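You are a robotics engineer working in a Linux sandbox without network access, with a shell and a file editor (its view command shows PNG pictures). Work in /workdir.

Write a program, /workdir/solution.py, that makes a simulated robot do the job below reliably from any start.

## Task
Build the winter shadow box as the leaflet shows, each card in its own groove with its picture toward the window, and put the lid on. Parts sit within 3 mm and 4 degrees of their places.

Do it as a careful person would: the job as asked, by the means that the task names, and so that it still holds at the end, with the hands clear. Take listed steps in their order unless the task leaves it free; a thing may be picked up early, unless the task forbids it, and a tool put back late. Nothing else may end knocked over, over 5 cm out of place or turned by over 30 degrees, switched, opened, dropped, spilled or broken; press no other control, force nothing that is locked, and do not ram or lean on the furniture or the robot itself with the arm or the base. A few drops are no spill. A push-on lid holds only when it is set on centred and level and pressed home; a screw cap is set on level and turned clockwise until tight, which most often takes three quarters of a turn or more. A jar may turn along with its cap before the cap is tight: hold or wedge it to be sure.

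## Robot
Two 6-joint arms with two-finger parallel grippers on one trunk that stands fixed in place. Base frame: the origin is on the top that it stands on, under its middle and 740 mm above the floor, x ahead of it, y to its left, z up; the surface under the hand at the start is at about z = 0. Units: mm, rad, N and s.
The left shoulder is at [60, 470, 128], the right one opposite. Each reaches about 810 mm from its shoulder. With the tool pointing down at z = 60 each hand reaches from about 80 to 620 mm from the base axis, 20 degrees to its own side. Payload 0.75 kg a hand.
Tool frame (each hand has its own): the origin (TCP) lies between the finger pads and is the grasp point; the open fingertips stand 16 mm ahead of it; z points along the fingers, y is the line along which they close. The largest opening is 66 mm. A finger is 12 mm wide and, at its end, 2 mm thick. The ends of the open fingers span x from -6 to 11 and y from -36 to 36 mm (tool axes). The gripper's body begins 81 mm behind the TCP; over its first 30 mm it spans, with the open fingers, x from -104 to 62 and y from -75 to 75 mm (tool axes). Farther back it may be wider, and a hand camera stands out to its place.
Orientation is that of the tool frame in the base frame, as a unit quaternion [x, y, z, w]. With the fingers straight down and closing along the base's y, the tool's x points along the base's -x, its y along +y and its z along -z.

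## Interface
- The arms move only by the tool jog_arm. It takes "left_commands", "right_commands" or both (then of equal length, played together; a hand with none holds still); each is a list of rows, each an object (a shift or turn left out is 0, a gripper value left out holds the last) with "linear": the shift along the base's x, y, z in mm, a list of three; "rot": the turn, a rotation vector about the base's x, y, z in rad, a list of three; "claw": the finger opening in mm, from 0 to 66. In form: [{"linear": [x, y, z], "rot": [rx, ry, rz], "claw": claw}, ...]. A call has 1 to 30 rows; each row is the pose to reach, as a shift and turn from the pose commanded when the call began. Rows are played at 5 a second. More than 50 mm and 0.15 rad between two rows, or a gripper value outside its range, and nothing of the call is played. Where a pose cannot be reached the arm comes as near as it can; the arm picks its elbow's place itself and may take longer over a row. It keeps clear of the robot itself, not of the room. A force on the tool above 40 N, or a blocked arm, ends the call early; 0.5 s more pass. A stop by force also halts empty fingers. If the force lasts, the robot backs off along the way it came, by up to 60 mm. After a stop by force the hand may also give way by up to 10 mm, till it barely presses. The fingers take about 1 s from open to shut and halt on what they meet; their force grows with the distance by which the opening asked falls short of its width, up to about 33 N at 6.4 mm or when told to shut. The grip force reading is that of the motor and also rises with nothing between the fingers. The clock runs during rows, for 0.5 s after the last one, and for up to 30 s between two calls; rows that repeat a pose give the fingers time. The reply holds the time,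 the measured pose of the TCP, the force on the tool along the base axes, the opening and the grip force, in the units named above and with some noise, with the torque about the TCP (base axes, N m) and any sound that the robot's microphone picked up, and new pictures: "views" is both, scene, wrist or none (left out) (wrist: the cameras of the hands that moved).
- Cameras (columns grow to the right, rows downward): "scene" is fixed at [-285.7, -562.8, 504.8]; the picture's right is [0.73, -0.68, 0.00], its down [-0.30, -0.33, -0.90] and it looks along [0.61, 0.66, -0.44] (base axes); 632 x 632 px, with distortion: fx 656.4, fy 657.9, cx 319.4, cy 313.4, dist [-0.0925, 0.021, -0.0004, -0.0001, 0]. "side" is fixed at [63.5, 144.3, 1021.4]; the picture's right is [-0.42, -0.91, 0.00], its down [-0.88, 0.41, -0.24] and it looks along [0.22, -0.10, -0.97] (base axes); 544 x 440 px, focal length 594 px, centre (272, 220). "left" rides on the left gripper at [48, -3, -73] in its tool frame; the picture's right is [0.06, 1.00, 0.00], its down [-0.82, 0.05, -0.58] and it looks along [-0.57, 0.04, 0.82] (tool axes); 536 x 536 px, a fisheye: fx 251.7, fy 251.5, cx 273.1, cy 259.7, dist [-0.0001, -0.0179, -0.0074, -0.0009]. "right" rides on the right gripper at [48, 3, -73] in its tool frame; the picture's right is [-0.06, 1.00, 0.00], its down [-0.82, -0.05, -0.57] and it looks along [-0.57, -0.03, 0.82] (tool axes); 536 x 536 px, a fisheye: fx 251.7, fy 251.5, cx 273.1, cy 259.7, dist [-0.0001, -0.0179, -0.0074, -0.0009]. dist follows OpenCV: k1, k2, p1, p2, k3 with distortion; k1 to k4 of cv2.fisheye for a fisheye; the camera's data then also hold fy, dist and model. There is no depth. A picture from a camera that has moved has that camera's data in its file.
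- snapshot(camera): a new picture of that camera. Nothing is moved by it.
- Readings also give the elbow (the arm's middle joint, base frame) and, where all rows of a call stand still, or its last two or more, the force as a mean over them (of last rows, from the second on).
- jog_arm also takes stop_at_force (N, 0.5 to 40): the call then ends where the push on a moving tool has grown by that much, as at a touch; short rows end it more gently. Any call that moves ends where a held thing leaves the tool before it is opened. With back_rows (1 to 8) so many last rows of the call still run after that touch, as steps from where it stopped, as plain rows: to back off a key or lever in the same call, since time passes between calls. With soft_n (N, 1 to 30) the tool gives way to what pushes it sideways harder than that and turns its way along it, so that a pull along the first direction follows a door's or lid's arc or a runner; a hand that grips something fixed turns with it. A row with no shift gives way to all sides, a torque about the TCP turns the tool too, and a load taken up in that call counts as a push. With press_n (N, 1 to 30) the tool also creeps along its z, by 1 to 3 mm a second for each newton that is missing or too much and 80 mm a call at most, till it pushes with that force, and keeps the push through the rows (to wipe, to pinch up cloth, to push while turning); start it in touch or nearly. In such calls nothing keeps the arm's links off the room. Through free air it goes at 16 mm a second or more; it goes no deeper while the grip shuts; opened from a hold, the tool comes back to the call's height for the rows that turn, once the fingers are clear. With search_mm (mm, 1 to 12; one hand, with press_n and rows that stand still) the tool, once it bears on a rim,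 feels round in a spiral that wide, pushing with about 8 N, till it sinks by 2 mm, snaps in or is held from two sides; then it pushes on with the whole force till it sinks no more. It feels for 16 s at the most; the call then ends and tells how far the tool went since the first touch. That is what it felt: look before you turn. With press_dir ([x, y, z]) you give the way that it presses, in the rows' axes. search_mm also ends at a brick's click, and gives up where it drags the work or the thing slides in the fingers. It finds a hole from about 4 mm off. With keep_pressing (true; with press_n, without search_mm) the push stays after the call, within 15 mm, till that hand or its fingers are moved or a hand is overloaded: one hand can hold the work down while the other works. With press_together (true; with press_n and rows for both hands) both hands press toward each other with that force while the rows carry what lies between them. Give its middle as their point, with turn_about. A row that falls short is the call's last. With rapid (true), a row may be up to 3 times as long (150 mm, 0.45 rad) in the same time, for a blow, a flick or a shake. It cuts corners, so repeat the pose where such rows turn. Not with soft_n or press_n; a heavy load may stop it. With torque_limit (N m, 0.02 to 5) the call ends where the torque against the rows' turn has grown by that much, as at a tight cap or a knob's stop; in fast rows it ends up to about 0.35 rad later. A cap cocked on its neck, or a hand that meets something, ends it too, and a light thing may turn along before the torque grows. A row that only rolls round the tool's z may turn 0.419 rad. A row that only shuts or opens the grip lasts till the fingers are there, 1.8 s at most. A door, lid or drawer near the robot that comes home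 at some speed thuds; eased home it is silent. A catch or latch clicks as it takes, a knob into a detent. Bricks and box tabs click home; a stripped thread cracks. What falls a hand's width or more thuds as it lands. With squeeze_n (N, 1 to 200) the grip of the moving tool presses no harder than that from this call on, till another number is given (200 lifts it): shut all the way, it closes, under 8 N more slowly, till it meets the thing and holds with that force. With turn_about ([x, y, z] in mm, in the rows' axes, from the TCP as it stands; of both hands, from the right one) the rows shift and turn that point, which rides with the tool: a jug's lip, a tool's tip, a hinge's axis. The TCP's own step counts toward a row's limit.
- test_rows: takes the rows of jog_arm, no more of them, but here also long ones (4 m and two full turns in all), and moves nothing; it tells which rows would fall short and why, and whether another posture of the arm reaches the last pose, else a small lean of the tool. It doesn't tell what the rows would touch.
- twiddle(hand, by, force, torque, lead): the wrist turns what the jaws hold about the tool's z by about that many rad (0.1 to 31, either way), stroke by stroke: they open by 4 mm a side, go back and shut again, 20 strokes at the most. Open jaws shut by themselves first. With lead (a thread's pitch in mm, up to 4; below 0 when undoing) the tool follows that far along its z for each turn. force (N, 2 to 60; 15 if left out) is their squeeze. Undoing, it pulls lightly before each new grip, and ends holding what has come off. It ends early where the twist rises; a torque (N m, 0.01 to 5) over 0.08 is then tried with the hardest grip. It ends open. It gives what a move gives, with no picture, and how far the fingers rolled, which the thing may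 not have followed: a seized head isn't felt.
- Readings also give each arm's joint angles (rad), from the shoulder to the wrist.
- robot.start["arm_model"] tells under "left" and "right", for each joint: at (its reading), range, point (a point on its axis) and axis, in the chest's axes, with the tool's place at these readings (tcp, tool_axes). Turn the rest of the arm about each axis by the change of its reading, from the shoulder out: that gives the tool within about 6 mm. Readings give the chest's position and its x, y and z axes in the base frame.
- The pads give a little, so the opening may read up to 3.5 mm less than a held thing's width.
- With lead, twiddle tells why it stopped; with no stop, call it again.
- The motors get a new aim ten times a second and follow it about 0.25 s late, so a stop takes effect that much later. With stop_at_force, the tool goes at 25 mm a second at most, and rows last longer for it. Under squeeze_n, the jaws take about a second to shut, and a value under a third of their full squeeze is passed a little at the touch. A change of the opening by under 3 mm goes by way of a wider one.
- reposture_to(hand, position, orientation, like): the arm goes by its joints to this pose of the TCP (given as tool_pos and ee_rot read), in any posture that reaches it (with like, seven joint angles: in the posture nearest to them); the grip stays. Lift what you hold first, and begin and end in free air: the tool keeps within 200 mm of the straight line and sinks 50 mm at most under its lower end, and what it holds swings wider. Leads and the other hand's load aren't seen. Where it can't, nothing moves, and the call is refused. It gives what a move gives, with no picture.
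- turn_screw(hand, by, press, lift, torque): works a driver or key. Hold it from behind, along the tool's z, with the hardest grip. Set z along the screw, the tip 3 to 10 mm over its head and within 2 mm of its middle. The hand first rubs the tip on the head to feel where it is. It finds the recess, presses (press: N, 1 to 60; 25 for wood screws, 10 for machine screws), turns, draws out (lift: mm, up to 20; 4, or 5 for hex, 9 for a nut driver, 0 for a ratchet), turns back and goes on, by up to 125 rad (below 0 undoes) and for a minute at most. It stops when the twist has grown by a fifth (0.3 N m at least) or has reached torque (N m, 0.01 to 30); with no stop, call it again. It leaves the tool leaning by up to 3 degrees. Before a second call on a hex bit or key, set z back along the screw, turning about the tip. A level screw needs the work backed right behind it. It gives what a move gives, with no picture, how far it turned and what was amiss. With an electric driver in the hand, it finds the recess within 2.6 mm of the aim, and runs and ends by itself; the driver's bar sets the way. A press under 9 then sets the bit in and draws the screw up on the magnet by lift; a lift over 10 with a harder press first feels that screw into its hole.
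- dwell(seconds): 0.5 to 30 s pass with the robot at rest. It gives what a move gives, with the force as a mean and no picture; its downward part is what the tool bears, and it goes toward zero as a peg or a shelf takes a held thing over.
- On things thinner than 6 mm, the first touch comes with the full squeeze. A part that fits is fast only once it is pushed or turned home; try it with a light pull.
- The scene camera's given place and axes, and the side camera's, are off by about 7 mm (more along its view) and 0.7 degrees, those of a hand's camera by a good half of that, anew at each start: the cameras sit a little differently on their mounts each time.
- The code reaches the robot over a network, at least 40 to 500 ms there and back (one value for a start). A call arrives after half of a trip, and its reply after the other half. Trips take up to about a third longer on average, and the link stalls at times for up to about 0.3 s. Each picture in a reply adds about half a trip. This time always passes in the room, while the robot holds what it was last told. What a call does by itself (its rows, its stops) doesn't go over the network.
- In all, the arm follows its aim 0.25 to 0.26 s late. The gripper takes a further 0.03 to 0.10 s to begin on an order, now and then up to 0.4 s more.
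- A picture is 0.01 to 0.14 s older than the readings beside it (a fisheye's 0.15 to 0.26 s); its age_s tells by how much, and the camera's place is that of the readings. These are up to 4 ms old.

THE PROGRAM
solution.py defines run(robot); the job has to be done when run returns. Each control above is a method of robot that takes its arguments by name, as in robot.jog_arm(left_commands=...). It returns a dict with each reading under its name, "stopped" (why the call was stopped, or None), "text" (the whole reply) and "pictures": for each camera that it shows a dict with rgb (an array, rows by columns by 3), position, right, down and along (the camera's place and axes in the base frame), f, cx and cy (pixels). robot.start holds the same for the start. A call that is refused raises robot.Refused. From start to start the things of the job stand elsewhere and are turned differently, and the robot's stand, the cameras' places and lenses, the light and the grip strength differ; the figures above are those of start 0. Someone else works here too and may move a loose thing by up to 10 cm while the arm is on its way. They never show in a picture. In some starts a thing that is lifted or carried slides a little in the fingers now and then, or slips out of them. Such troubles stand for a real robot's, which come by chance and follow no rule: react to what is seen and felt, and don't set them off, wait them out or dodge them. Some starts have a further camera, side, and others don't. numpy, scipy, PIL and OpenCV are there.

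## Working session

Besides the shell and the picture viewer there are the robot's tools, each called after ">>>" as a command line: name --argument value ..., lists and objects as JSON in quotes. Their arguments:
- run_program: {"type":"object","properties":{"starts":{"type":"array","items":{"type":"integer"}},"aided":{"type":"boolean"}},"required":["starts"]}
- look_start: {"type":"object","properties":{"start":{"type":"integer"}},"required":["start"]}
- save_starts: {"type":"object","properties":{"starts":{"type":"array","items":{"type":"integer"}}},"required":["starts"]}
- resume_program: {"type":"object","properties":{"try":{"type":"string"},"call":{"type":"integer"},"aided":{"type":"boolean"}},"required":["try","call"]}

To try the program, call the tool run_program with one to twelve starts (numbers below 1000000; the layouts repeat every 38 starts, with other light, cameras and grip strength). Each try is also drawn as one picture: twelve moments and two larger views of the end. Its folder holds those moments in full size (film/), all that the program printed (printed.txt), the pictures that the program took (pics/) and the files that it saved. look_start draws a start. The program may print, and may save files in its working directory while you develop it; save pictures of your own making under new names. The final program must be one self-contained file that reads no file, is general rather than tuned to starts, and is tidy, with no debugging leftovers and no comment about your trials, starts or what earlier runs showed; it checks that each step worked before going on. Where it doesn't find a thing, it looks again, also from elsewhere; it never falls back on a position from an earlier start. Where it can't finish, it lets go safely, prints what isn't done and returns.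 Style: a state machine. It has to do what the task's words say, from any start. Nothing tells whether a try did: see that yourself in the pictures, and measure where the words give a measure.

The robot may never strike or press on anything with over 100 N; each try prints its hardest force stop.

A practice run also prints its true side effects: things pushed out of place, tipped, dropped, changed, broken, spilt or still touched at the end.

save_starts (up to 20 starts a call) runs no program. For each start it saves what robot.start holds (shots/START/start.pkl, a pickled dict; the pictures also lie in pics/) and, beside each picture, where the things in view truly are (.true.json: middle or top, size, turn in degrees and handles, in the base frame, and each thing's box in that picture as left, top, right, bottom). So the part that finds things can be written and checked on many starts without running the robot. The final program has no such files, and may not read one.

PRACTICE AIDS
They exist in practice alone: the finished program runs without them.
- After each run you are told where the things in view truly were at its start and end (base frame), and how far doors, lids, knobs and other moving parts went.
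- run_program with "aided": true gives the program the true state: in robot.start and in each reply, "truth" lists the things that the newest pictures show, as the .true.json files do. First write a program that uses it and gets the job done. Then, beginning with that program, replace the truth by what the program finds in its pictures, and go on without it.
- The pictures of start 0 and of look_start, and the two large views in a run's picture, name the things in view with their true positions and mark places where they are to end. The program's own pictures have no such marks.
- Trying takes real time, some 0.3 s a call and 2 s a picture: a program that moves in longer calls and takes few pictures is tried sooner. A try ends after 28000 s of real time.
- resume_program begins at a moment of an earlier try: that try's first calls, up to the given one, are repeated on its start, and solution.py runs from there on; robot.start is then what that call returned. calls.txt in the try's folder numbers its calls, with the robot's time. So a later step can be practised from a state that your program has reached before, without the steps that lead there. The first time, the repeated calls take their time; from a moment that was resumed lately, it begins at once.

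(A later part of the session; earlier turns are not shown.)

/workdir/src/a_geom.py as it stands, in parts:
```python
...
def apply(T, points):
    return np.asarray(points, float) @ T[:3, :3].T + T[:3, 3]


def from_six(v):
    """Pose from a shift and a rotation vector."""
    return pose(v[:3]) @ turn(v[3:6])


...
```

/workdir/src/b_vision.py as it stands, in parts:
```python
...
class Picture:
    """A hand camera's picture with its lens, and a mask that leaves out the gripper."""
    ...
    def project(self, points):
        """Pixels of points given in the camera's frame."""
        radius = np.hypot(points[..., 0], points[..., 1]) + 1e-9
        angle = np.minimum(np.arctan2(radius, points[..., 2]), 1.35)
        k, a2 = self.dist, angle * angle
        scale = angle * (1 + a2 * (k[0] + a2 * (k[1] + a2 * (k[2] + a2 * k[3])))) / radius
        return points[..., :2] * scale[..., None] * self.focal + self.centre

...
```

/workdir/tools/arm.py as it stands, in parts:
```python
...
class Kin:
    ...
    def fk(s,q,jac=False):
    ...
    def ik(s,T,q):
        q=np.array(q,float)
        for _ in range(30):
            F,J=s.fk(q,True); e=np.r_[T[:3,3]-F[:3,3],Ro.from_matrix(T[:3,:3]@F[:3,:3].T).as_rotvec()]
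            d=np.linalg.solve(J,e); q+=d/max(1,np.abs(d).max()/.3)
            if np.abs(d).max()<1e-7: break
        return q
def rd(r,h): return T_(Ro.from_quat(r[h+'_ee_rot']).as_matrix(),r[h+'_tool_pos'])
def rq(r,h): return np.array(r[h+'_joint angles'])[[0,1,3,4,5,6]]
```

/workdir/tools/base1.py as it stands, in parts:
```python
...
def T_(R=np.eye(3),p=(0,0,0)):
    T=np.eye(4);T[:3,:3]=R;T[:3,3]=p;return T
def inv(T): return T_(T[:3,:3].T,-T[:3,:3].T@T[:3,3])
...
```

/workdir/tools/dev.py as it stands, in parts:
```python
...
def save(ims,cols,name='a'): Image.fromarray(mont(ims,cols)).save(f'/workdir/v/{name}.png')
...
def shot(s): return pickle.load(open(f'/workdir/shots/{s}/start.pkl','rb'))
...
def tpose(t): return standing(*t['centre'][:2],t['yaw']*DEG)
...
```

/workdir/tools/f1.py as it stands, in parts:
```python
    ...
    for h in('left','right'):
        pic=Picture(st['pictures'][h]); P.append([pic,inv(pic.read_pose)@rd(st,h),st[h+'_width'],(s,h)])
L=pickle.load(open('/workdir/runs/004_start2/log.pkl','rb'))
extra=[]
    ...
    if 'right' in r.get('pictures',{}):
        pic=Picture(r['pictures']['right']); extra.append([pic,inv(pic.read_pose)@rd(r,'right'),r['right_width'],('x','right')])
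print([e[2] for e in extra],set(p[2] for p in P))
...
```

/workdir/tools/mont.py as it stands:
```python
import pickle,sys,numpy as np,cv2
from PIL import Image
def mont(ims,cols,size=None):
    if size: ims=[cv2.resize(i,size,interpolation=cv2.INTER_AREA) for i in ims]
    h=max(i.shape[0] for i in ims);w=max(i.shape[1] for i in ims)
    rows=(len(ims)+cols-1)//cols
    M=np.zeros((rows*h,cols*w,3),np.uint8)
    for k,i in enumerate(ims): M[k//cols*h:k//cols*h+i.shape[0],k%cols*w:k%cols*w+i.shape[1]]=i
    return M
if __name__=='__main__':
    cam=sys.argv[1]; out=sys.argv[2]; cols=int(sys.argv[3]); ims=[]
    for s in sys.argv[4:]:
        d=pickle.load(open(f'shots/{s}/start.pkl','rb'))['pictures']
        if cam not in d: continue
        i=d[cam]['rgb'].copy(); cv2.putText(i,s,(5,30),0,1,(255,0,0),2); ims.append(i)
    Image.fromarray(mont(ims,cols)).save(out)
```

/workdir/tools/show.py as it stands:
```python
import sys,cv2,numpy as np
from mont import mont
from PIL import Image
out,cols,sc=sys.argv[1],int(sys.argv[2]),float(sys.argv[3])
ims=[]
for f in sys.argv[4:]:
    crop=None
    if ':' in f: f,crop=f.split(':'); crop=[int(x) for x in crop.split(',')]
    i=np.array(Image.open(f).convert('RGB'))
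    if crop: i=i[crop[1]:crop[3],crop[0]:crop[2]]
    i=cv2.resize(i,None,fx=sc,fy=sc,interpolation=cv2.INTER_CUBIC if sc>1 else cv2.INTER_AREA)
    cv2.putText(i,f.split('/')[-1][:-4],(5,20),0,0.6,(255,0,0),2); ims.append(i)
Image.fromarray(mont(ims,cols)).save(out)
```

View /workdir/v/a.png

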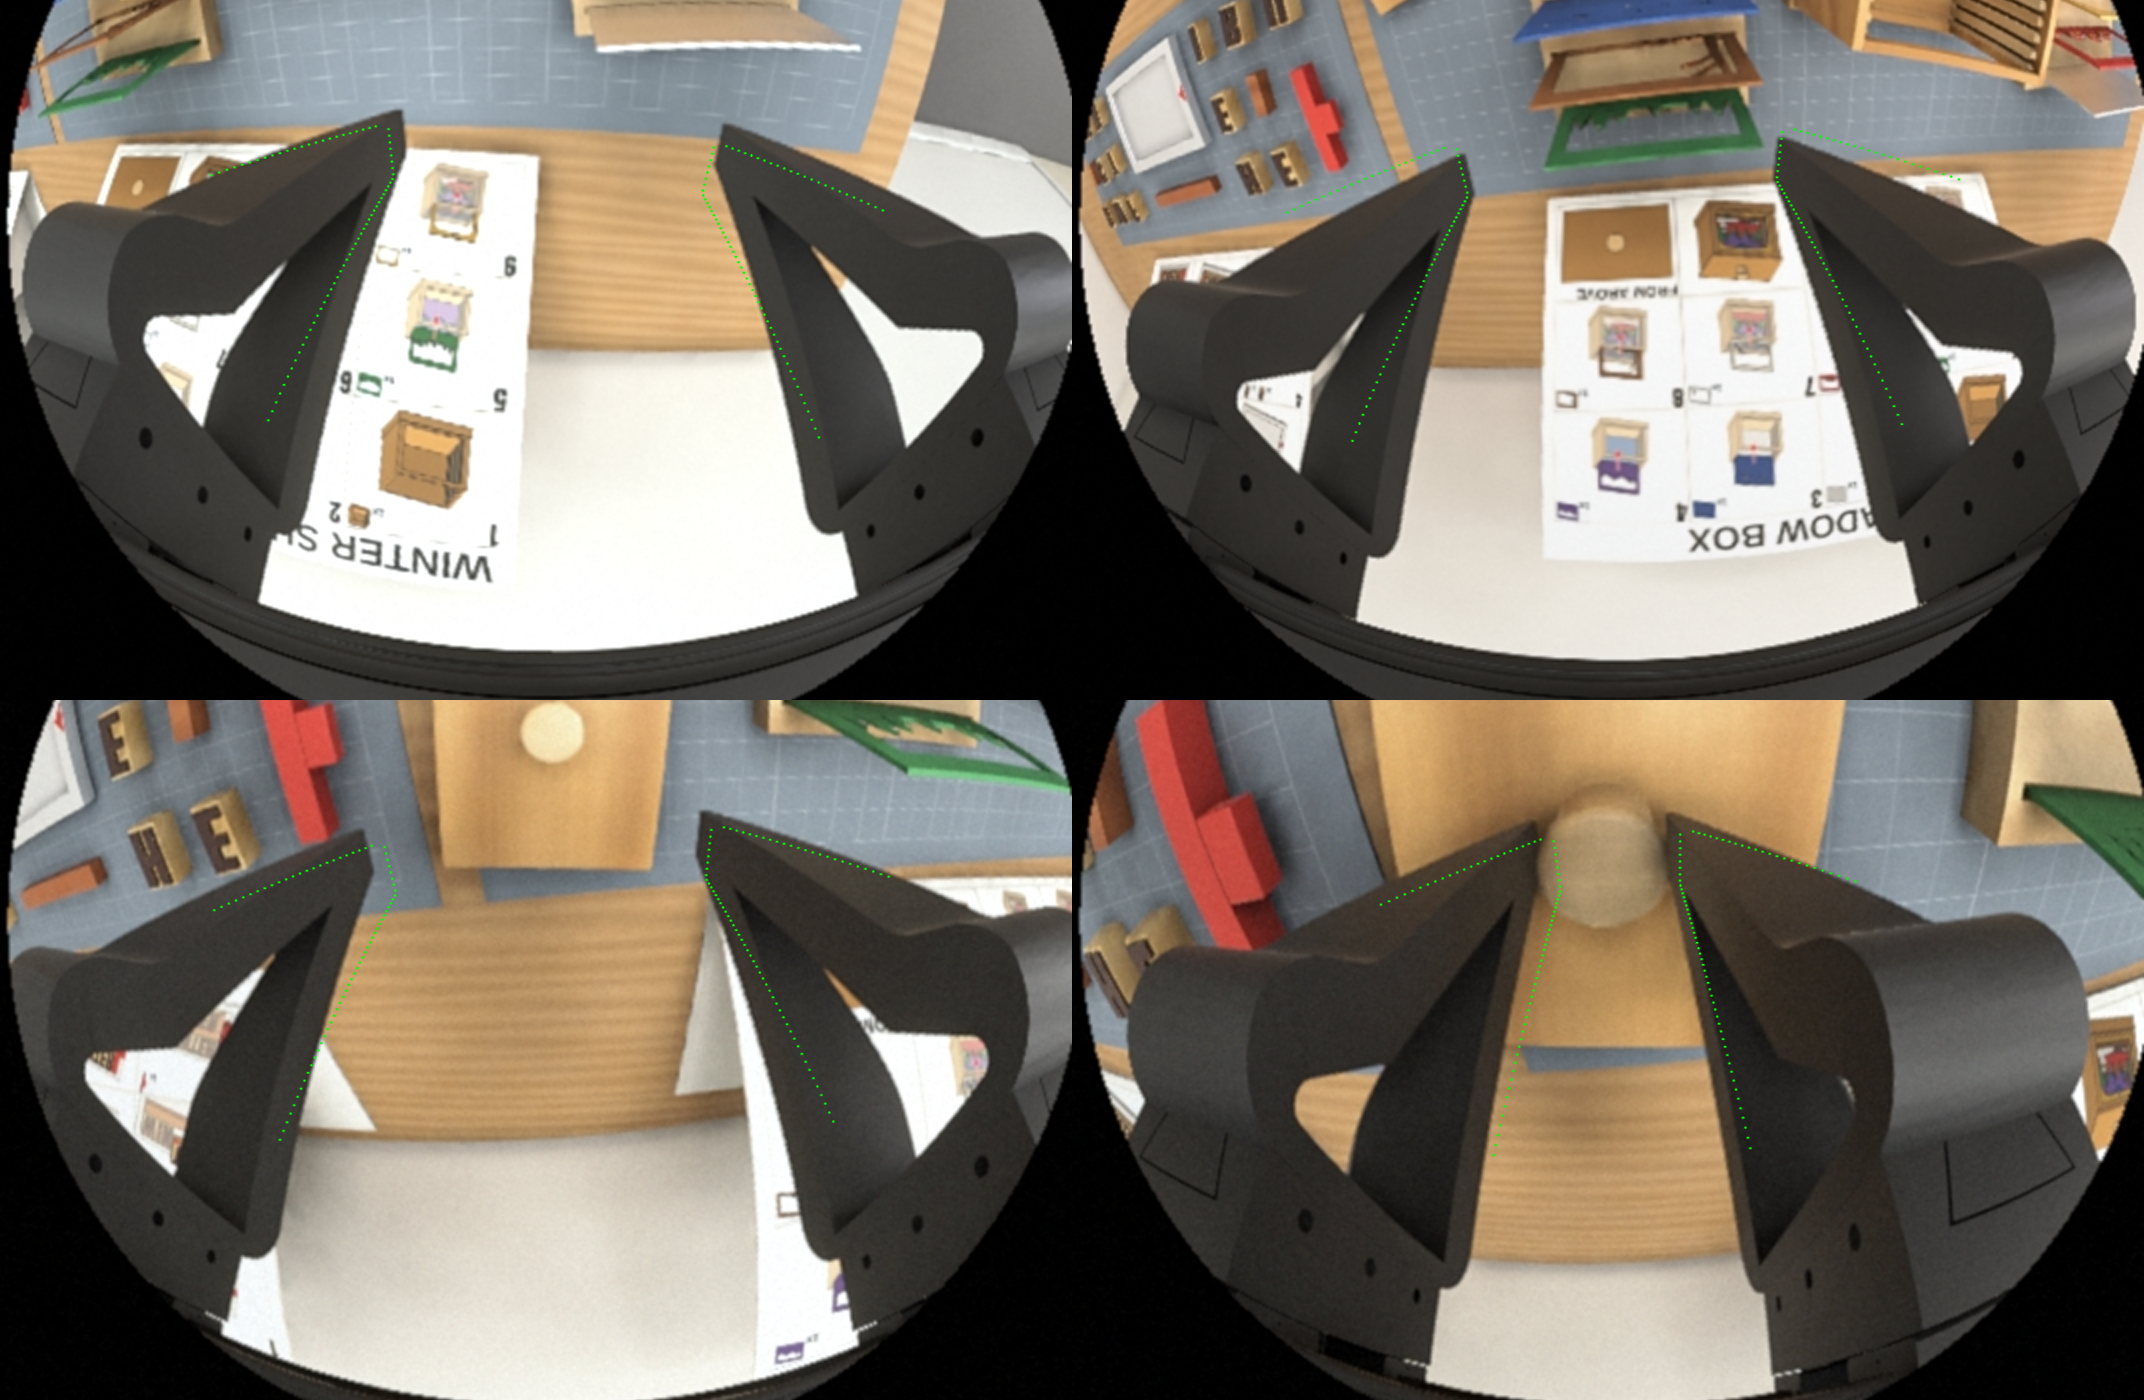

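```bash
cd /workdir; cat > tools/f2.py <<'EOF'
from dev import *
from arm import rd
from scipy.sparse import lil_matrix
P=[]
for s in range(38):
    st=shot(s)
    for h in('left','right'):
        pic=Picture(st['pictures'][h]); P.append([pic,inv(pic.read_pose)@rd(st,h),66.,len(P)])
L=pickle.load(open('/workdir/runs/004_start2/log.pkl','rb'))
ex_=[r for r in L if 'right' in r.get('pictures',{})]
for r in [ex_[2],ex_[-2],ex_[-2],ex_[-2]]:
    pic=Picture(r['pictures']['right']); P.append([pic,P[5][1],r['right_width'],5])
names='x1 e1 x2 x3 e3 t0 x4 t1'.split()
def pts(w,v):
    p=dict(zip(names,v)); out=[]
    for s in(-1,1):
        a=(p['x1'],s*(w/2+p['e1']),16);b=(p['x2'],s*(w/2+p['e1']),16);c=(p['x3'],s*(w/2+p['e3']),-55)
        d=(p['x1'],s*(w/2+p['t0']),16);e=(p['x4'],s*(w/2+p['t1']),-12)
        for A,B,n in((a,b,8),(b,c,24),(d,e,16)):
            out.append(np.array(A)+np.outer(np.linspace(.12,.9,n),np.subtract(B,A)))
    return np.concatenate(out)
S=[]
for pic,*_ in P:
    top=pic.smooth.max(2); own=~pic.free&pic.lit
    own=cv2.erode((~pic.free).astype(np.uint8),np.ones((9,9),np.uint8))
    d=cv2.distanceTransform(1-own,cv2.DIST_L2,5)-cv2.distanceTransform(own,cv2.DIST_L2,5)
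    S.append(cv2.GaussianBlur(d-.5*np.sign(d),(0,0),1))
from scipy.ndimage import map_coordinates as mc
v0=np.array([6,0,-6,-18,2,2,10,25.]); N=76
def res(x):
    out=[]
    for (pic,T,w,k),d in zip(P,S):
        m=x[8+6*k:14+6*k]; uv=pic.project(apply(from_six(m*[1,1,1,.01,.01,.01])@T,pts(w,x[:8])))
        out.append(mc(d,uv.T[::-1],order=1,mode='nearest'))
    m=x[8:].reshape(-1,6)
    return np.r_[np.concatenate(out),(m/[3,3,3,.5,.5,.5]).ravel()*.7,(x[:8]-v0)*[.1,.1,.1,.1,.1,.1,.1,.1]]
sp=lil_matrix((len(P)*96+6*N+8,8+6*N))
for i,p in enumerate(P): sp[i*96:i*96+96,:8]=1; sp[i*96:i*96+96,8+6*p[3]:14+6*p[3]]=1
for j in range(6*N): sp[len(P)*96+j,8+j]=1
for j in range(8): sp[len(P)*96+6*N+j,j]=1
x=np.r_[v0,np.zeros(6*N)]
for fs in(5,1):
    r=least_squares(res,x,jac_sparsity=sp,loss='soft_l1',f_scale=fs,max_nfev=30,diff_step=None); x=r.x
    print(dict(zip(names,x[:8].round(2))),np.median(np.abs(r.fun)))
m=x[8:].reshape(-1,6); print(m.mean(0),m.std(0),np.abs(m).max(0))
print([round(float(np.abs(r.fun[i*96:i*96+96]).mean()),1) for i in range(len(P))])
ims=[]
for pic,T,w,k in P[:2]+P[-4:-2]:
    im=cv2.resize(pic.rgb,None,fx=2,fy=2,interpolation=cv2.INTER_CUBIC)
    for u in pic.project(apply(from_six(m[k]*[1,1,1,.01,.01,.01])@T,pts(w,x[:8])))*2+.5: cv2.circle(im,tuple(np.round(u).astype(int)),1,(0,255,0),-1)
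    ims.append(im[330:900,150:950])
save(ims,2)
EOF
cd tools; time python3 f2.py
```

```text
{'x1': np.float64(6.59), 'e1': np.float64(0.27), 'x2': np.float64(-2.13), 'x3': np.float64(-16.04), 'e3': np.float64(1.01), 't0': np.float64(1.3), 'x4': np.float64(10.21), 't1': np.float64(21.37)} 0.5708523094654083
{'x1': np.float64(6.44), 'e1': np.float64(0.3), 'x2': np.float64(-2.29), 'x3': np.float64(-16.4), 'e3': np.float64(1.04), 't0': np.float64(1.72), 'x4': np.float64(9.93), 't1': np.float64(21.63)} 0.43556828796863556
[-0.2  -0.39 -0.52  0.26 -0.07 -0.06] [1.92 2.38 3.38 0.89 0.9  0.65] [4.34 6.04 8.74 3.24 4.38 3.4 ]
[0.7, 0.5, 1.0, 0.6, 0.5, 4.4, 0.6, 0.7, 0.6, 1.0, 0.4, 0.5, 0.4, 0.5, 0.5, 0.9, 0.5, 0.5, 0.3, 0.5, 0.5, 3.5, 0.8, 0.4, 0.5, 0.3, 0.7, 0.7, 0.9, 0.5, 0.5, 0.3, 0.4, 0.5, 0.4, 1.2, 0.7, 0.4, 0.8, 0.5, 1.0, 0.8, 0.6, 0.2, 0.4, 0.5, 0.5, 0.6, 0.5, 0.5, 0.4, 0.6, 0.9, 0.7, 0.5, 0.3, 0.3, 0.4, 0.6, 0.7, 0.7, 0.4, 0.6, 0.9, 0.5, 0.7, 1.1, 0.8, 0.3, 0.5, 0.6, 0.5, 0.3, 0.8, 0.4, 0.4, 4.6, 10.5, 10.5, 10.5]
real	0m8.701s
user	0m8.336s
sys	0m0.566s
```

View /workdir/v/a.png

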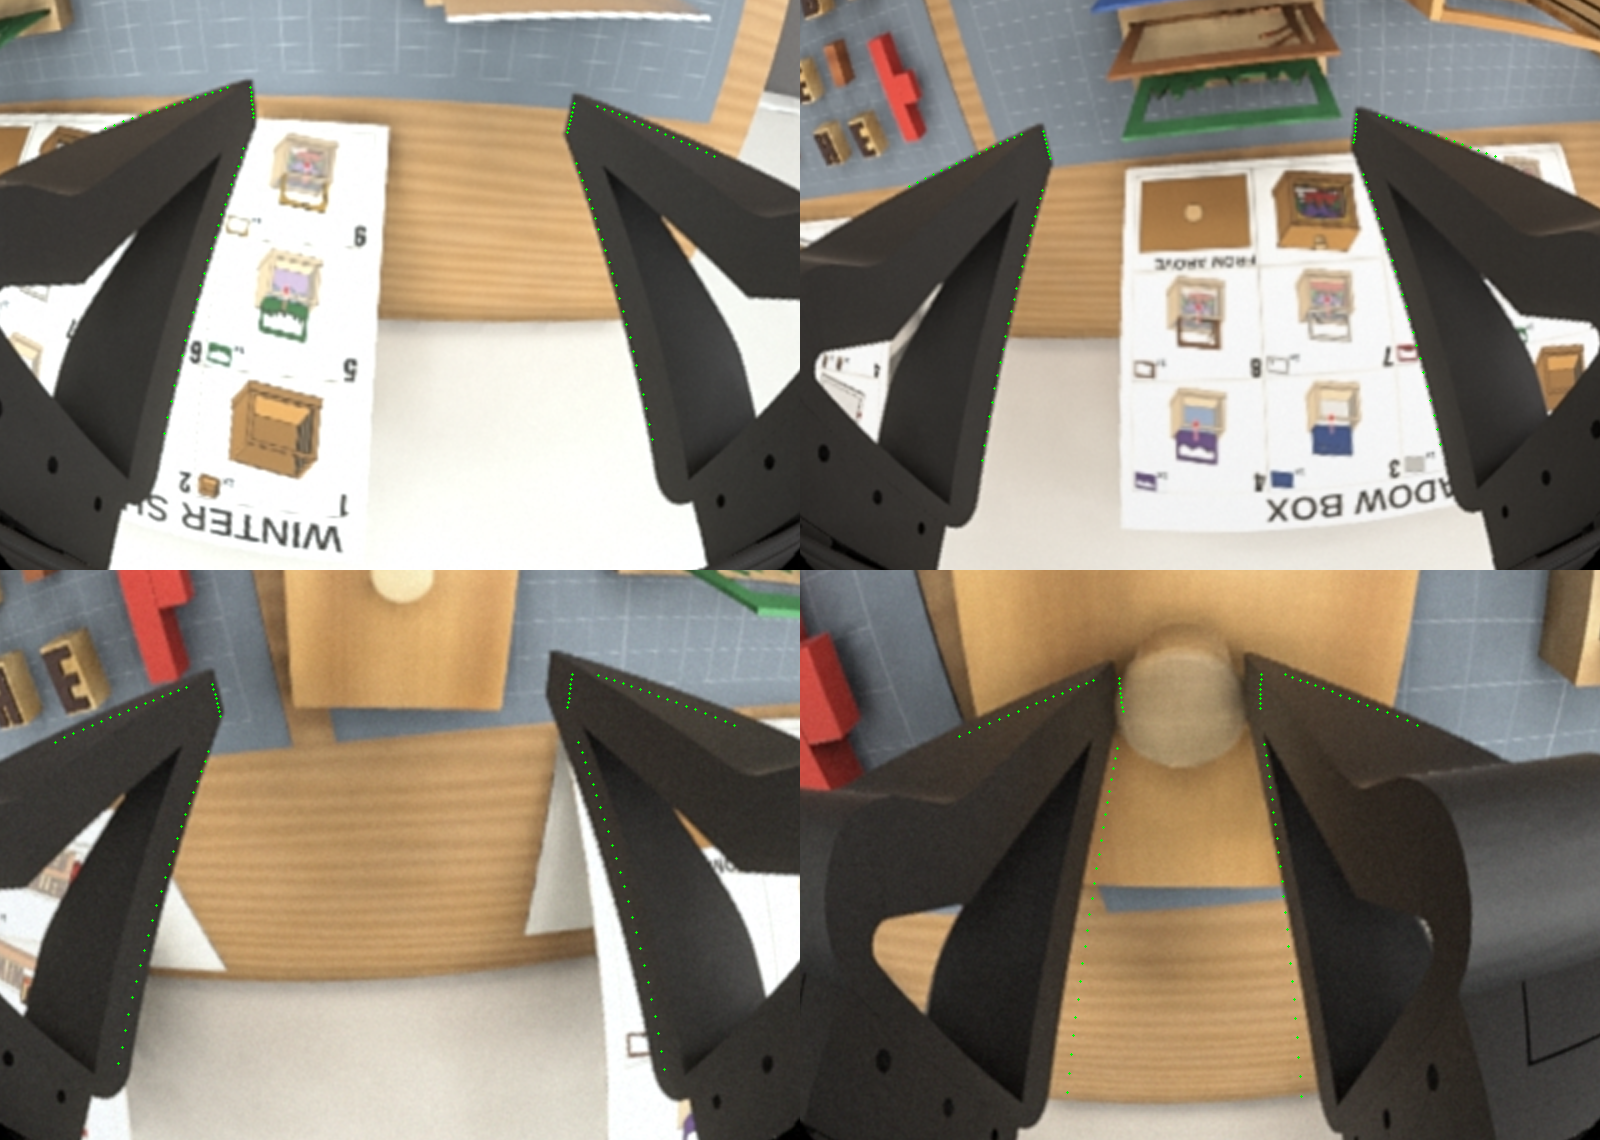

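```bash
cd /workdir; P=runs/004_start2/pics; python3 tools/show.py v/a.png 2 3.5 $P/019_left.png:225,50,465,270 $P/021_left.png:160,160,400,380 $P/001_right.png:150,30,390,250 $P/023_right.png:330,30,536,250
```

```text
(no output)
```

View /workdir/v/a.png

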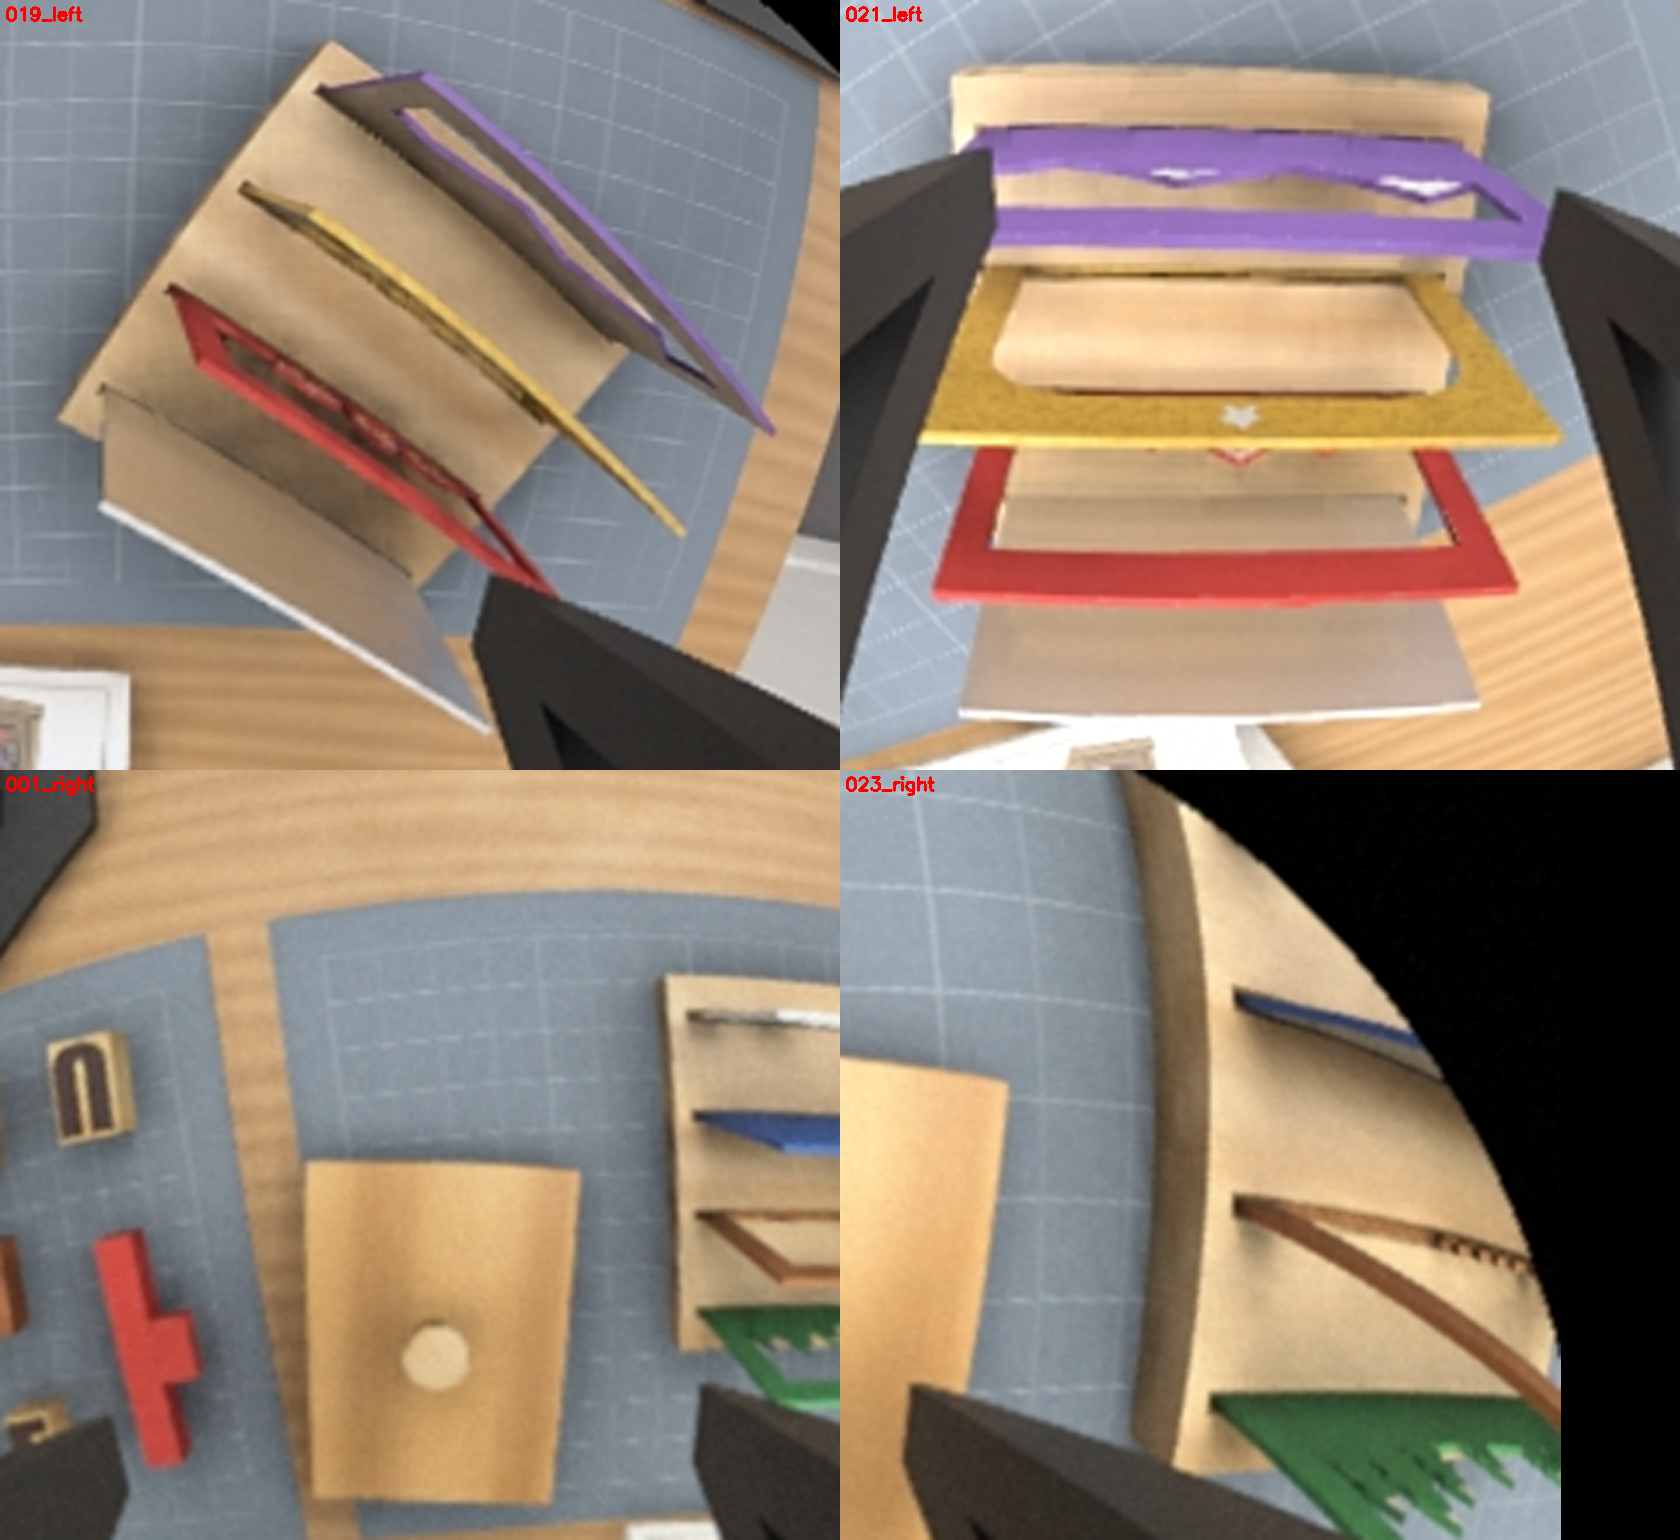

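```bash
cd /workdir; cat > tools/f3.py <<'EOF'
from dev import *
from arm import *
L=pickle.load(open('/workdir/runs/005_start2/log.pkl','rb'))
K=Kin(L[0]['arm_model']['left'])
print({k:(v if k!='point' else v) for k,v in L[0]['arm_model']['left'].items()})
print([k for k in L[0]], [k for k in L[1]])
prev=None;pq=None
for r in L[:75]:
    q=rq(r,'left'); c=K.ik(T_(r['cmd']['left'][1],r['cmd']['left'][0]),q)
    if prev is not None: print(f"{r['tag']:6s}",'dcmd',((c-prev)*1e3).round().astype(int),'dq',((q-pq)*1e3).round().astype(int),'e',((c-q)*1e3).round().astype(int),gap(K.fk(q),rd(r,'left'))[:3].round(1))
    prev=c;pq=q
o=[]
for s in range(38):
    th={}
    for f in glob.glob(f'/workdir/shots/{s}/pics/*.true.json'):
        for t in json.load(open(f))['things']: th[t['name'],tuple(t['centre'])]=t
    for k,r in th.items():
        if k[0]=='slotted rack':
            cs=[apply(inv(tpose(r)),c['centre']) for kk,c in th.items() if 'card' in kk[0]]
            cs=sorted([c for c in cs if abs(c[0])<10 and abs(c[1])<70],key=lambda c:c[1])
            if len(cs)==4: o.append(np.array(cs))
o=np.array(o); print(o.mean(0),o.std(0),o[:,:,1].min(0),o[:,:,1].max(0))
EOF
cd tools; python3 f3.py
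```

```text
{'at': [0.6929, 0.07191, 0.0, 1.41215, 0.00017, 1.67133, 0.69028], 'range': [[-3.05433, 3.05433], [-1.81514, 1.22173], [0.0, 0.0], [0.03491, 3.10669], [-3.05433, 3.05433], [-1.8326, 2.19911], [-3.05433, 3.05433]], 'point': [[60.0, 470.0, -48.0], [60.0, 470.0, 0.0], [60.0, 470.0, 0.0], [122.3, 418.3, 295.0], [275.6, 291.0, 312.3], [352.3, 227.4, 321.0], [351.1, 228.3, 216.2]], 'axis': [[0.0, 0.0, -1.0], [0.6387, 0.7694, 0.0], [0.0, 0.0, 0.0], [0.6387, 0.7694, 0.0], [-0.7665, 0.6363, -0.0867], [0.6387, 0.7694, -0.0002], [0.0107, -0.0086, 0.9999]], 'slides': [False, False, False, False, False, False, False], 'tcp': [350.2, 229.1, 121.2], 'tool_axes': [[-1.0, 0.0017, 0.0099], [0.0018, 1.0, 0.0086], [-0.0099, 0.0086, -0.9999]]}
['stopped', 'text', 't', 'left_tool_pos', 'left_ee_rot', 'left_force', 'left_wrist_torque', 'left_width', 'left_grasp_force', 'left_joint angles', 'left_elbow', 'right_tool_pos', 'right_ee_rot', 'right_force', 'right_wrist_torque', 'right_width', 'right_grasp_force', 'right_joint angles', 'right_elbow', 'chest position', 'chest axes', 'pictures', 'arm_model', 'tag', 'cmd'] ['stopped', 'text', 't', 'left_tool_pos', 'left_ee_rot', 'left_force', 'left_wrist_torque', 'left_width', 'left_grasp_force', 'left_joint angles', 'left_elbow', 'right_tool_pos', 'right_ee_rot', 'right_force', 'right_wrist_torque', 'right_width', 'right_grasp_force', 'right_joint angles', 'right_elbow', "right joints allow a turn about the tool's z of", 'chest position', 'chest axes', 'pictures', 'tag', 'cmd']
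       dcmd [0 0 0 0 0 0] dq [0 0 0 0 0 0] e [ 0  0  0  1 -1 -1] [ 0.1 -0.2  0.3]
a      dcmd [  409   179  -229    -1    37 -1160] dq [  396   178  -229    17    42 -1160] e [ 13   1   0 -17  -5  -1] [-0.3  0.  -0.4]
dwell  dcmd [0 0 0 0 0 0] dq [ 2  5 -7  0  7 -2] e [ 11  -4   7 -17 -12   1] [-0.3 -0.2  0. ]
dwell  dcmd [0 0 0 0 0 0] dq [ 2  0 -1  0  0  0] e [  9  -4   8 -17 -12   1] [ 0.5  0.2 -0.1]
dwell  dcmd [0 0 0 0 0 0] dq [ 0  2 -2  0  0  0] e [  9  -6  10 -17 -12   1] [0.2 0.4 0.4]
dwell  dcmd [0 0 0 0 0 0] dq [0 0 0 0 0 0] e [  9  -6  10 -17 -12   1] [0.2 0.1 0.7]
dwell  dcmd [0 0 0 0 0 0] dq [ 0  0 -2  0  2  0] e [  9  -6  12 -17 -14   1] [ 0.3 -0.2  0.2]
dwell  dcmd [0 0 0 0 0 0] dq [ 0  0 -2  0  0  0] e [  9  -6  14 -17 -14   1] [ 0.1 -0.1 -0.4]
dwell  dcmd [0 0 0 0 0 0] dq [0 1 0 0 0 0] e [  9  -7  14 -17 -14   1] [ 0.2 -0.1 -0.1]
dwell  dcmd [0 0 0 0 0 0] dq [ 1  2 -1  0  0 -2] e [  8  -9  15 -17 -14   3] [0.4 0.2 0.1]
dwell  dcmd [0 0 0 0 0 0] dq [0 2 0 0 0 0] e [  8 -11  15 -17 -14   3] [0.1 0.1 0.1]
step   dcmd [ 2 -4 -4  3  3  3] dq [0 0 0 2 1 0] e [ 10 -15  11 -16 -12   6] [ 0.2 -0.   0.1]
step   dcmd [ 2 -4 -4  3  3  3] dq [2 0 0 0 0 2] e [ 10 -19   7 -13  -9   7] [ 0.4 -0.   0.1]
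step   dcmd [ 2 -4 -4  3  3  3] dq [2 0 0 4 4 2] e [ 10 -23   3 -14 -10   8] [ 0.1 -0.   0.3]
step   dcmd [ 2 -4 -4  3  3  3] dq [ 2  0 -2  1  0  1] e [ 10 -27   1 -12  -7  10] [0.  0.3 0.4]
step   dcmd [ 2 -4 -4  3  3  3] dq [ 1 -2 -2  6  2  2] e [ 11 -29  -1 -15  -6  11] [ 0.3  0.1 -0. ]
step   dcmd [ 2 -4 -4  3  3  3] dq [ 4  0 -3  0  3  5] e [  9 -33  -2 -12  -6   9] [-0.2  0.1  0.4]
step   dcmd [ 2 -4 -4  3  3  3] dq [  3  -2 -11   3   9   2] e [  8 -35   5 -12 -12  10] [ 0.2 -0.1 -0.4]
step   dcmd [ 2 -4 -4  3  3  3] dq [ 0  0 -7  5  5 12] e [ 10 -39   8 -14 -14   1] [-0.2 -0.  -0.1]
step   dcmd [ 2 -4 -4  3  3  3] dq [ 4 -7 -2  2  0  2] e [  8 -36   6 -13 -11   2] [-0.2 -0.  -0.5]
step   dcmd [ 2 -4 -4  3  3  3] dq [ 0 -3 -5  5  5  0] e [ 10 -37   7 -15 -13   5] [-0.4 -0.   0. ]
step   dcmd [ 2 -4 -4  3  3  3] dq [ 2 -5  0  4  0  2] e [ 10 -36   3 -16 -10   6] [ 0.3 -0.   0.7]
step   dcmd [ 2 -4 -4  3  3  3] dq [ 3 -2 -5  0  7  3] e [  9 -38   4 -13 -14   6] [0.1 0.2 0.4]
step   dcmd [ 2 -4 -4  3  3  3] dq [  4 -12  -4   2  -1   4] e [  7 -30   4 -12 -10   5] [0.4 0.3 0.1]
step   dcmd [ 2 -4 -4  3  3  3] dq [ 0 -2 -3  5  1  0] e [  9 -32   3 -14  -8   8] [ 0.3  0.4 -0.2]
step   dcmd [ 2 -4 -4  3  3  3] dq [ 1 -2 -5  2  6  3] e [ 10 -34   4 -13 -11   8] [0.  0.  0.4]
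step   dcmd [-2  4  4 -3 -3 -3] dq [ 0 -2 -2  0  0  0] e [  8 -28  10 -16 -14   5] [-0.2 -0.2 -0.5]
step   dcmd [-2  4  4 -3 -3 -3] dq [ 0  0  0  0 -7  0] e [  6 -24  14 -19 -10   2] [ 0.2 -0.2 -0.3]
step   dcmd [-2  4  4 -3 -3 -3] dq [-1  0  0 -2  0 -3] e [  5 -20  18 -20 -13   2] [ 0.2 -0.1 -0.4]
step   dcmd [-2  4  4 -3 -3 -3] dq [-2  0  0 -7  0  0] e [  5 -16  22 -16 -16  -1] [-0.2 -0.2 -0.5]
step   dcmd [-2  4  4 -3 -3 -3] dq [-2  0  7  0 -6 -6] e [  5 -12  19 -19 -13   2] [ 0.3  0.1 -0. ]
step   dcmd [-2  4  4 -3 -3 -3] dq [-2  0  2  0 -1 -1] e [  5  -8  21 -22 -15   0] [ 0.4  0.1 -0.2]
step   dcmd [-2  4  4 -3 -3 -3] dq [-1  0  0 -5  0 -2] e [  4  -4  25 -20 -18  -1] [ 0.4 -0.1 -0.5]
step   dcmd [-2  4  4 -3 -3 -3] dq [-2  2 14 -4 -9 -2] e [  4  -2  15 -19 -12  -2] [0.1 0.2 0. ]
step   dcmd [-2  4  4 -3 -3 -3] dq [ 0  0  1 -5 -2 -2] e [  2   2  18 -17 -13  -3] [ 0.3  0.1 -0.5]
step   dcmd [-2  4  4 -3 -3 -3] dq [-5  7  2  0 -2 -3] e [  5  -1  20 -20 -14  -3] [ 0.   0.1 -0.3]
step   dcmd [-2  4  4 -3 -3 -3] dq [ 0  2  7 -5 -5 -2] e [  3   1  17 -18 -12  -4] [0.3 0.2 0.3]
step   dcmd [-2  4  4 -3 -3 -3] dq [ -6   2   5   0  -2 -12] e [  7   3  16 -21 -13   5] [-0.5  0.1  0.2]
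step   dcmd [-2  4  4 -3 -3 -3] dq [ 0  3  9 -6 -8 -3] e [  5   4  11 -18  -8   5] [-0.  -0.   0.5]
step   dcmd [-2  4  4 -3 -3 -3] dq [-5  4  5 -1 -2 -4] e [  8   4  10 -20  -9   6] [ 0.  -0.  -0.2]
step   dcmd [-2  4  4 -3 -3 -3] dq [ 0  5  2 -4  0 -2] e [  6   3  12 -19 -12   5] [ 0.3 -0.   0.6]
step   dcmd [-2  4  4 -3 -3 -3] dq [-2  3  5 -3 -7  0] e [  6   4  11 -19  -8   2] [0.1 0.2 0. ]
step   dcmd [-2  4  4 -3 -3 -3] dq [-3  7  0  0  0 -3] e [  7   1  15 -22 -11   2] [ 0.   0.3 -0.1]
step   dcmd [-2  4  4 -3 -3 -3] dq [ 0  0  6 -6 -4  0] e [  5   5  13 -19 -10  -1] [-0.1 -0.3 -0.3]
step   dcmd [-2  4  4 -3 -3 -3] dq [-7  7  3 -1 -1 -7] e [ 10   2  14 -21 -12   3] [-0.3 -0.3  0.1]
step   dcmd [-2  4  4 -3 -3 -3] dq [ 0  6  4 -4 -2 -4] e [  8   0  14 -20 -13   4] [-0.  -0.1  0.2]
step   dcmd [-2  4  4 -3 -3 -3] dq [  0   0  10  -3 -11   0] e [  6   4   8 -20  -5   1] [-0.3  0.1 -0.1]
step   dcmd [-2  4  4 -3 -3 -3] dq [-4  5  2  0  0 -1] e [  8   3  10 -23  -8  -1] [-0.1  0.   0.1]
step   dcmd [-2  4  4 -3 -3 -3] dq [ 0  5  2 -5  0 -9] e [  6   2  12 -21 -11   5] [-0.  -0.   0.5]
step   dcmd [-2  4  4 -3 -3 -3] dq [-1  3  5 -4 -3 -2] e [  5   3  11 -20 -11   4] [ 0.1 -0.3 -0. ]
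step   dcmd [-2  4  4 -3 -3 -3] dq [ 0  2  5 -5 -5 -2] e [  3   5  10 -18  -9   3] [0.6 0.2 0.1]
step   dcmd [-2  4  4 -3 -3 -3] dq [-6  4  3  0 -2 -3] e [  7   5  11 -21 -10   3] [-0.3  0.2  0. ]
step   dcmd [-2  4  4 -3 -3 -3] dq [-1  1  7 -5 -5 -2] e [  6   8   8 -19  -8   2] [ 0.2 -0.2 -0.2]
step   dcmd [-2  4  4 -3 -3 -3] dq [-2  7  0 -4  0 -2] e [  6   5  12 -18 -11   1] [ 0.1 -0.1 -0.5]
step   dcmd [-2  4  4 -3 -3 -3] dq [-4  6  4  0 -2 -3] e [  8   3  12 -21 -12   1] [ 0.1 -0.   0.3]
step   dcmd [-2  4  4 -3 -3 -3] dq [-1  3  5 -5 -7 -7] e [  7   4  11 -19  -8   5] [-0.5 -0.  -0.3]
step   dcmd [ 2 -4 -4  3  3  3] dq [0 4 0 0 5 0] e [  9  -4   7 -16 -10   8] [0.  0.3 0.3]
step   dcmd [ 2 -4 -4  3  3  3] dq [0 0 0 3 2 0] e [ 11  -8   3 -16  -9  11] [-0.1  0.3  0.2]
step   dcmd [ 2 -4 -4  3  3  3] dq [ 3  0 -2  4  3  2] e [ 10 -12   1 -17  -9  12] [0.3 0.4 0.3]
step   dcmd [ 2 -4 -4  3  3  3] dq [ 2 -2 -3  0  4  3] e [ 10 -14   0 -14 -10  12] [ 0.1 -0.4 -0.3]
step   dcmd [ 2 -4 -4  3  3  3] dq [ 2  0 -4  7  2  7] e [ 10 -18   0 -18  -9   8] [ 0.2  0.2 -0.4]
step   dcmd [ 2 -4 -4  3  3  3] dq [3 0 0 0 1 2] e [  9 -22  -4 -15  -7   9] [-0.   0.3 -0.2]
step   dcmd [ 2 -4 -4  3  3  3] dq [ 2  0 -7  0  6  2] e [  9 -26  -1 -12 -10  10] [ 0.1  0.6 -0.2]
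step   dcmd [ 2 -4 -4  3  3  3] dq [ 0  0 -3  5  1  7] e [ 11 -30  -2 -14  -8   6] [-0.1  0.1  0.2]
step   dcmd [ 2 -4 -4  3  3  3] dq [ 2 -2 -7  7  7  3] e [ 11 -32   1 -18 -12   6] [ 0.1 -0.2 -0.1]
step   dcmd [ 2 -4 -4  3  3  3] dq [ 5 -3 -3  0  0  4] e [  8 -33   0 -15  -9   5] [ 0.3  0.3 -0.2]
step   dcmd [ 2 -4 -4  3  3  3] dq [ 2 -6 -2  0  4  1] e [  8 -31  -2 -12 -10   7] [ 0.4 -0.   0.1]
step   dcmd [ 2 -4 -4  3  3  3] dq [ 0 -1 -9  5  5  2] e [ 10 -34   3 -14 -12   8] [-0.4  0.2 -0.2]
step   dcmd [ 2 -4 -4  3  3  3] dq [ 5 -6  0  0  2  4] e [  7 -32  -1 -11 -11   7] [ 0.3  0.  -0.5]
step   dcmd [ 2 -4 -4  3  3  3] dq [  2 -12  -9   5   2   3] e [  7 -24   4 -13 -10   7] [ 0.3  0.1 -0.3]
step   dcmd [ 2 -4 -4  3  3  3] dq [ 1  0 -1  0  5  2] e [  8 -28   1 -10 -12   8] [-0.5 -0.4  0.3]
step   dcmd [ 2 -4 -4  3  3  3] dq [ 0  0 -4  7  2  7] e [ 10 -32   1 -14 -11   4] [-0.4 -0.2  0.4]
step   dcmd [ 2 -4 -4  3  3  3] dq [  2  -1 -10   2   7   0] e [ 10 -35   7 -13 -15   7] [-0.3  0.   0.4]
step   dcmd [ 2 -4 -4  3  3  3] dq [ 4 -2 -4  4  3  2] e [  8 -37   7 -14 -15   8] [0.3 0.3 0.2]
[[  0.   -60.12  61.  ]
 [ -0.06 -20.29  61.  ]
 [ -0.07  19.9   61.  ]
 [  0.01  59.78  61.  ]] [[0.55 1.64 0.  ]
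 [0.39 1.69 0.  ]
 [0.35 1.68 0.  ]
 [0.43 1.51 0.  ]] [-63.01 -22.47  17.49  57.71] [-57.71 -17.99  22.2   62.2 ]
```

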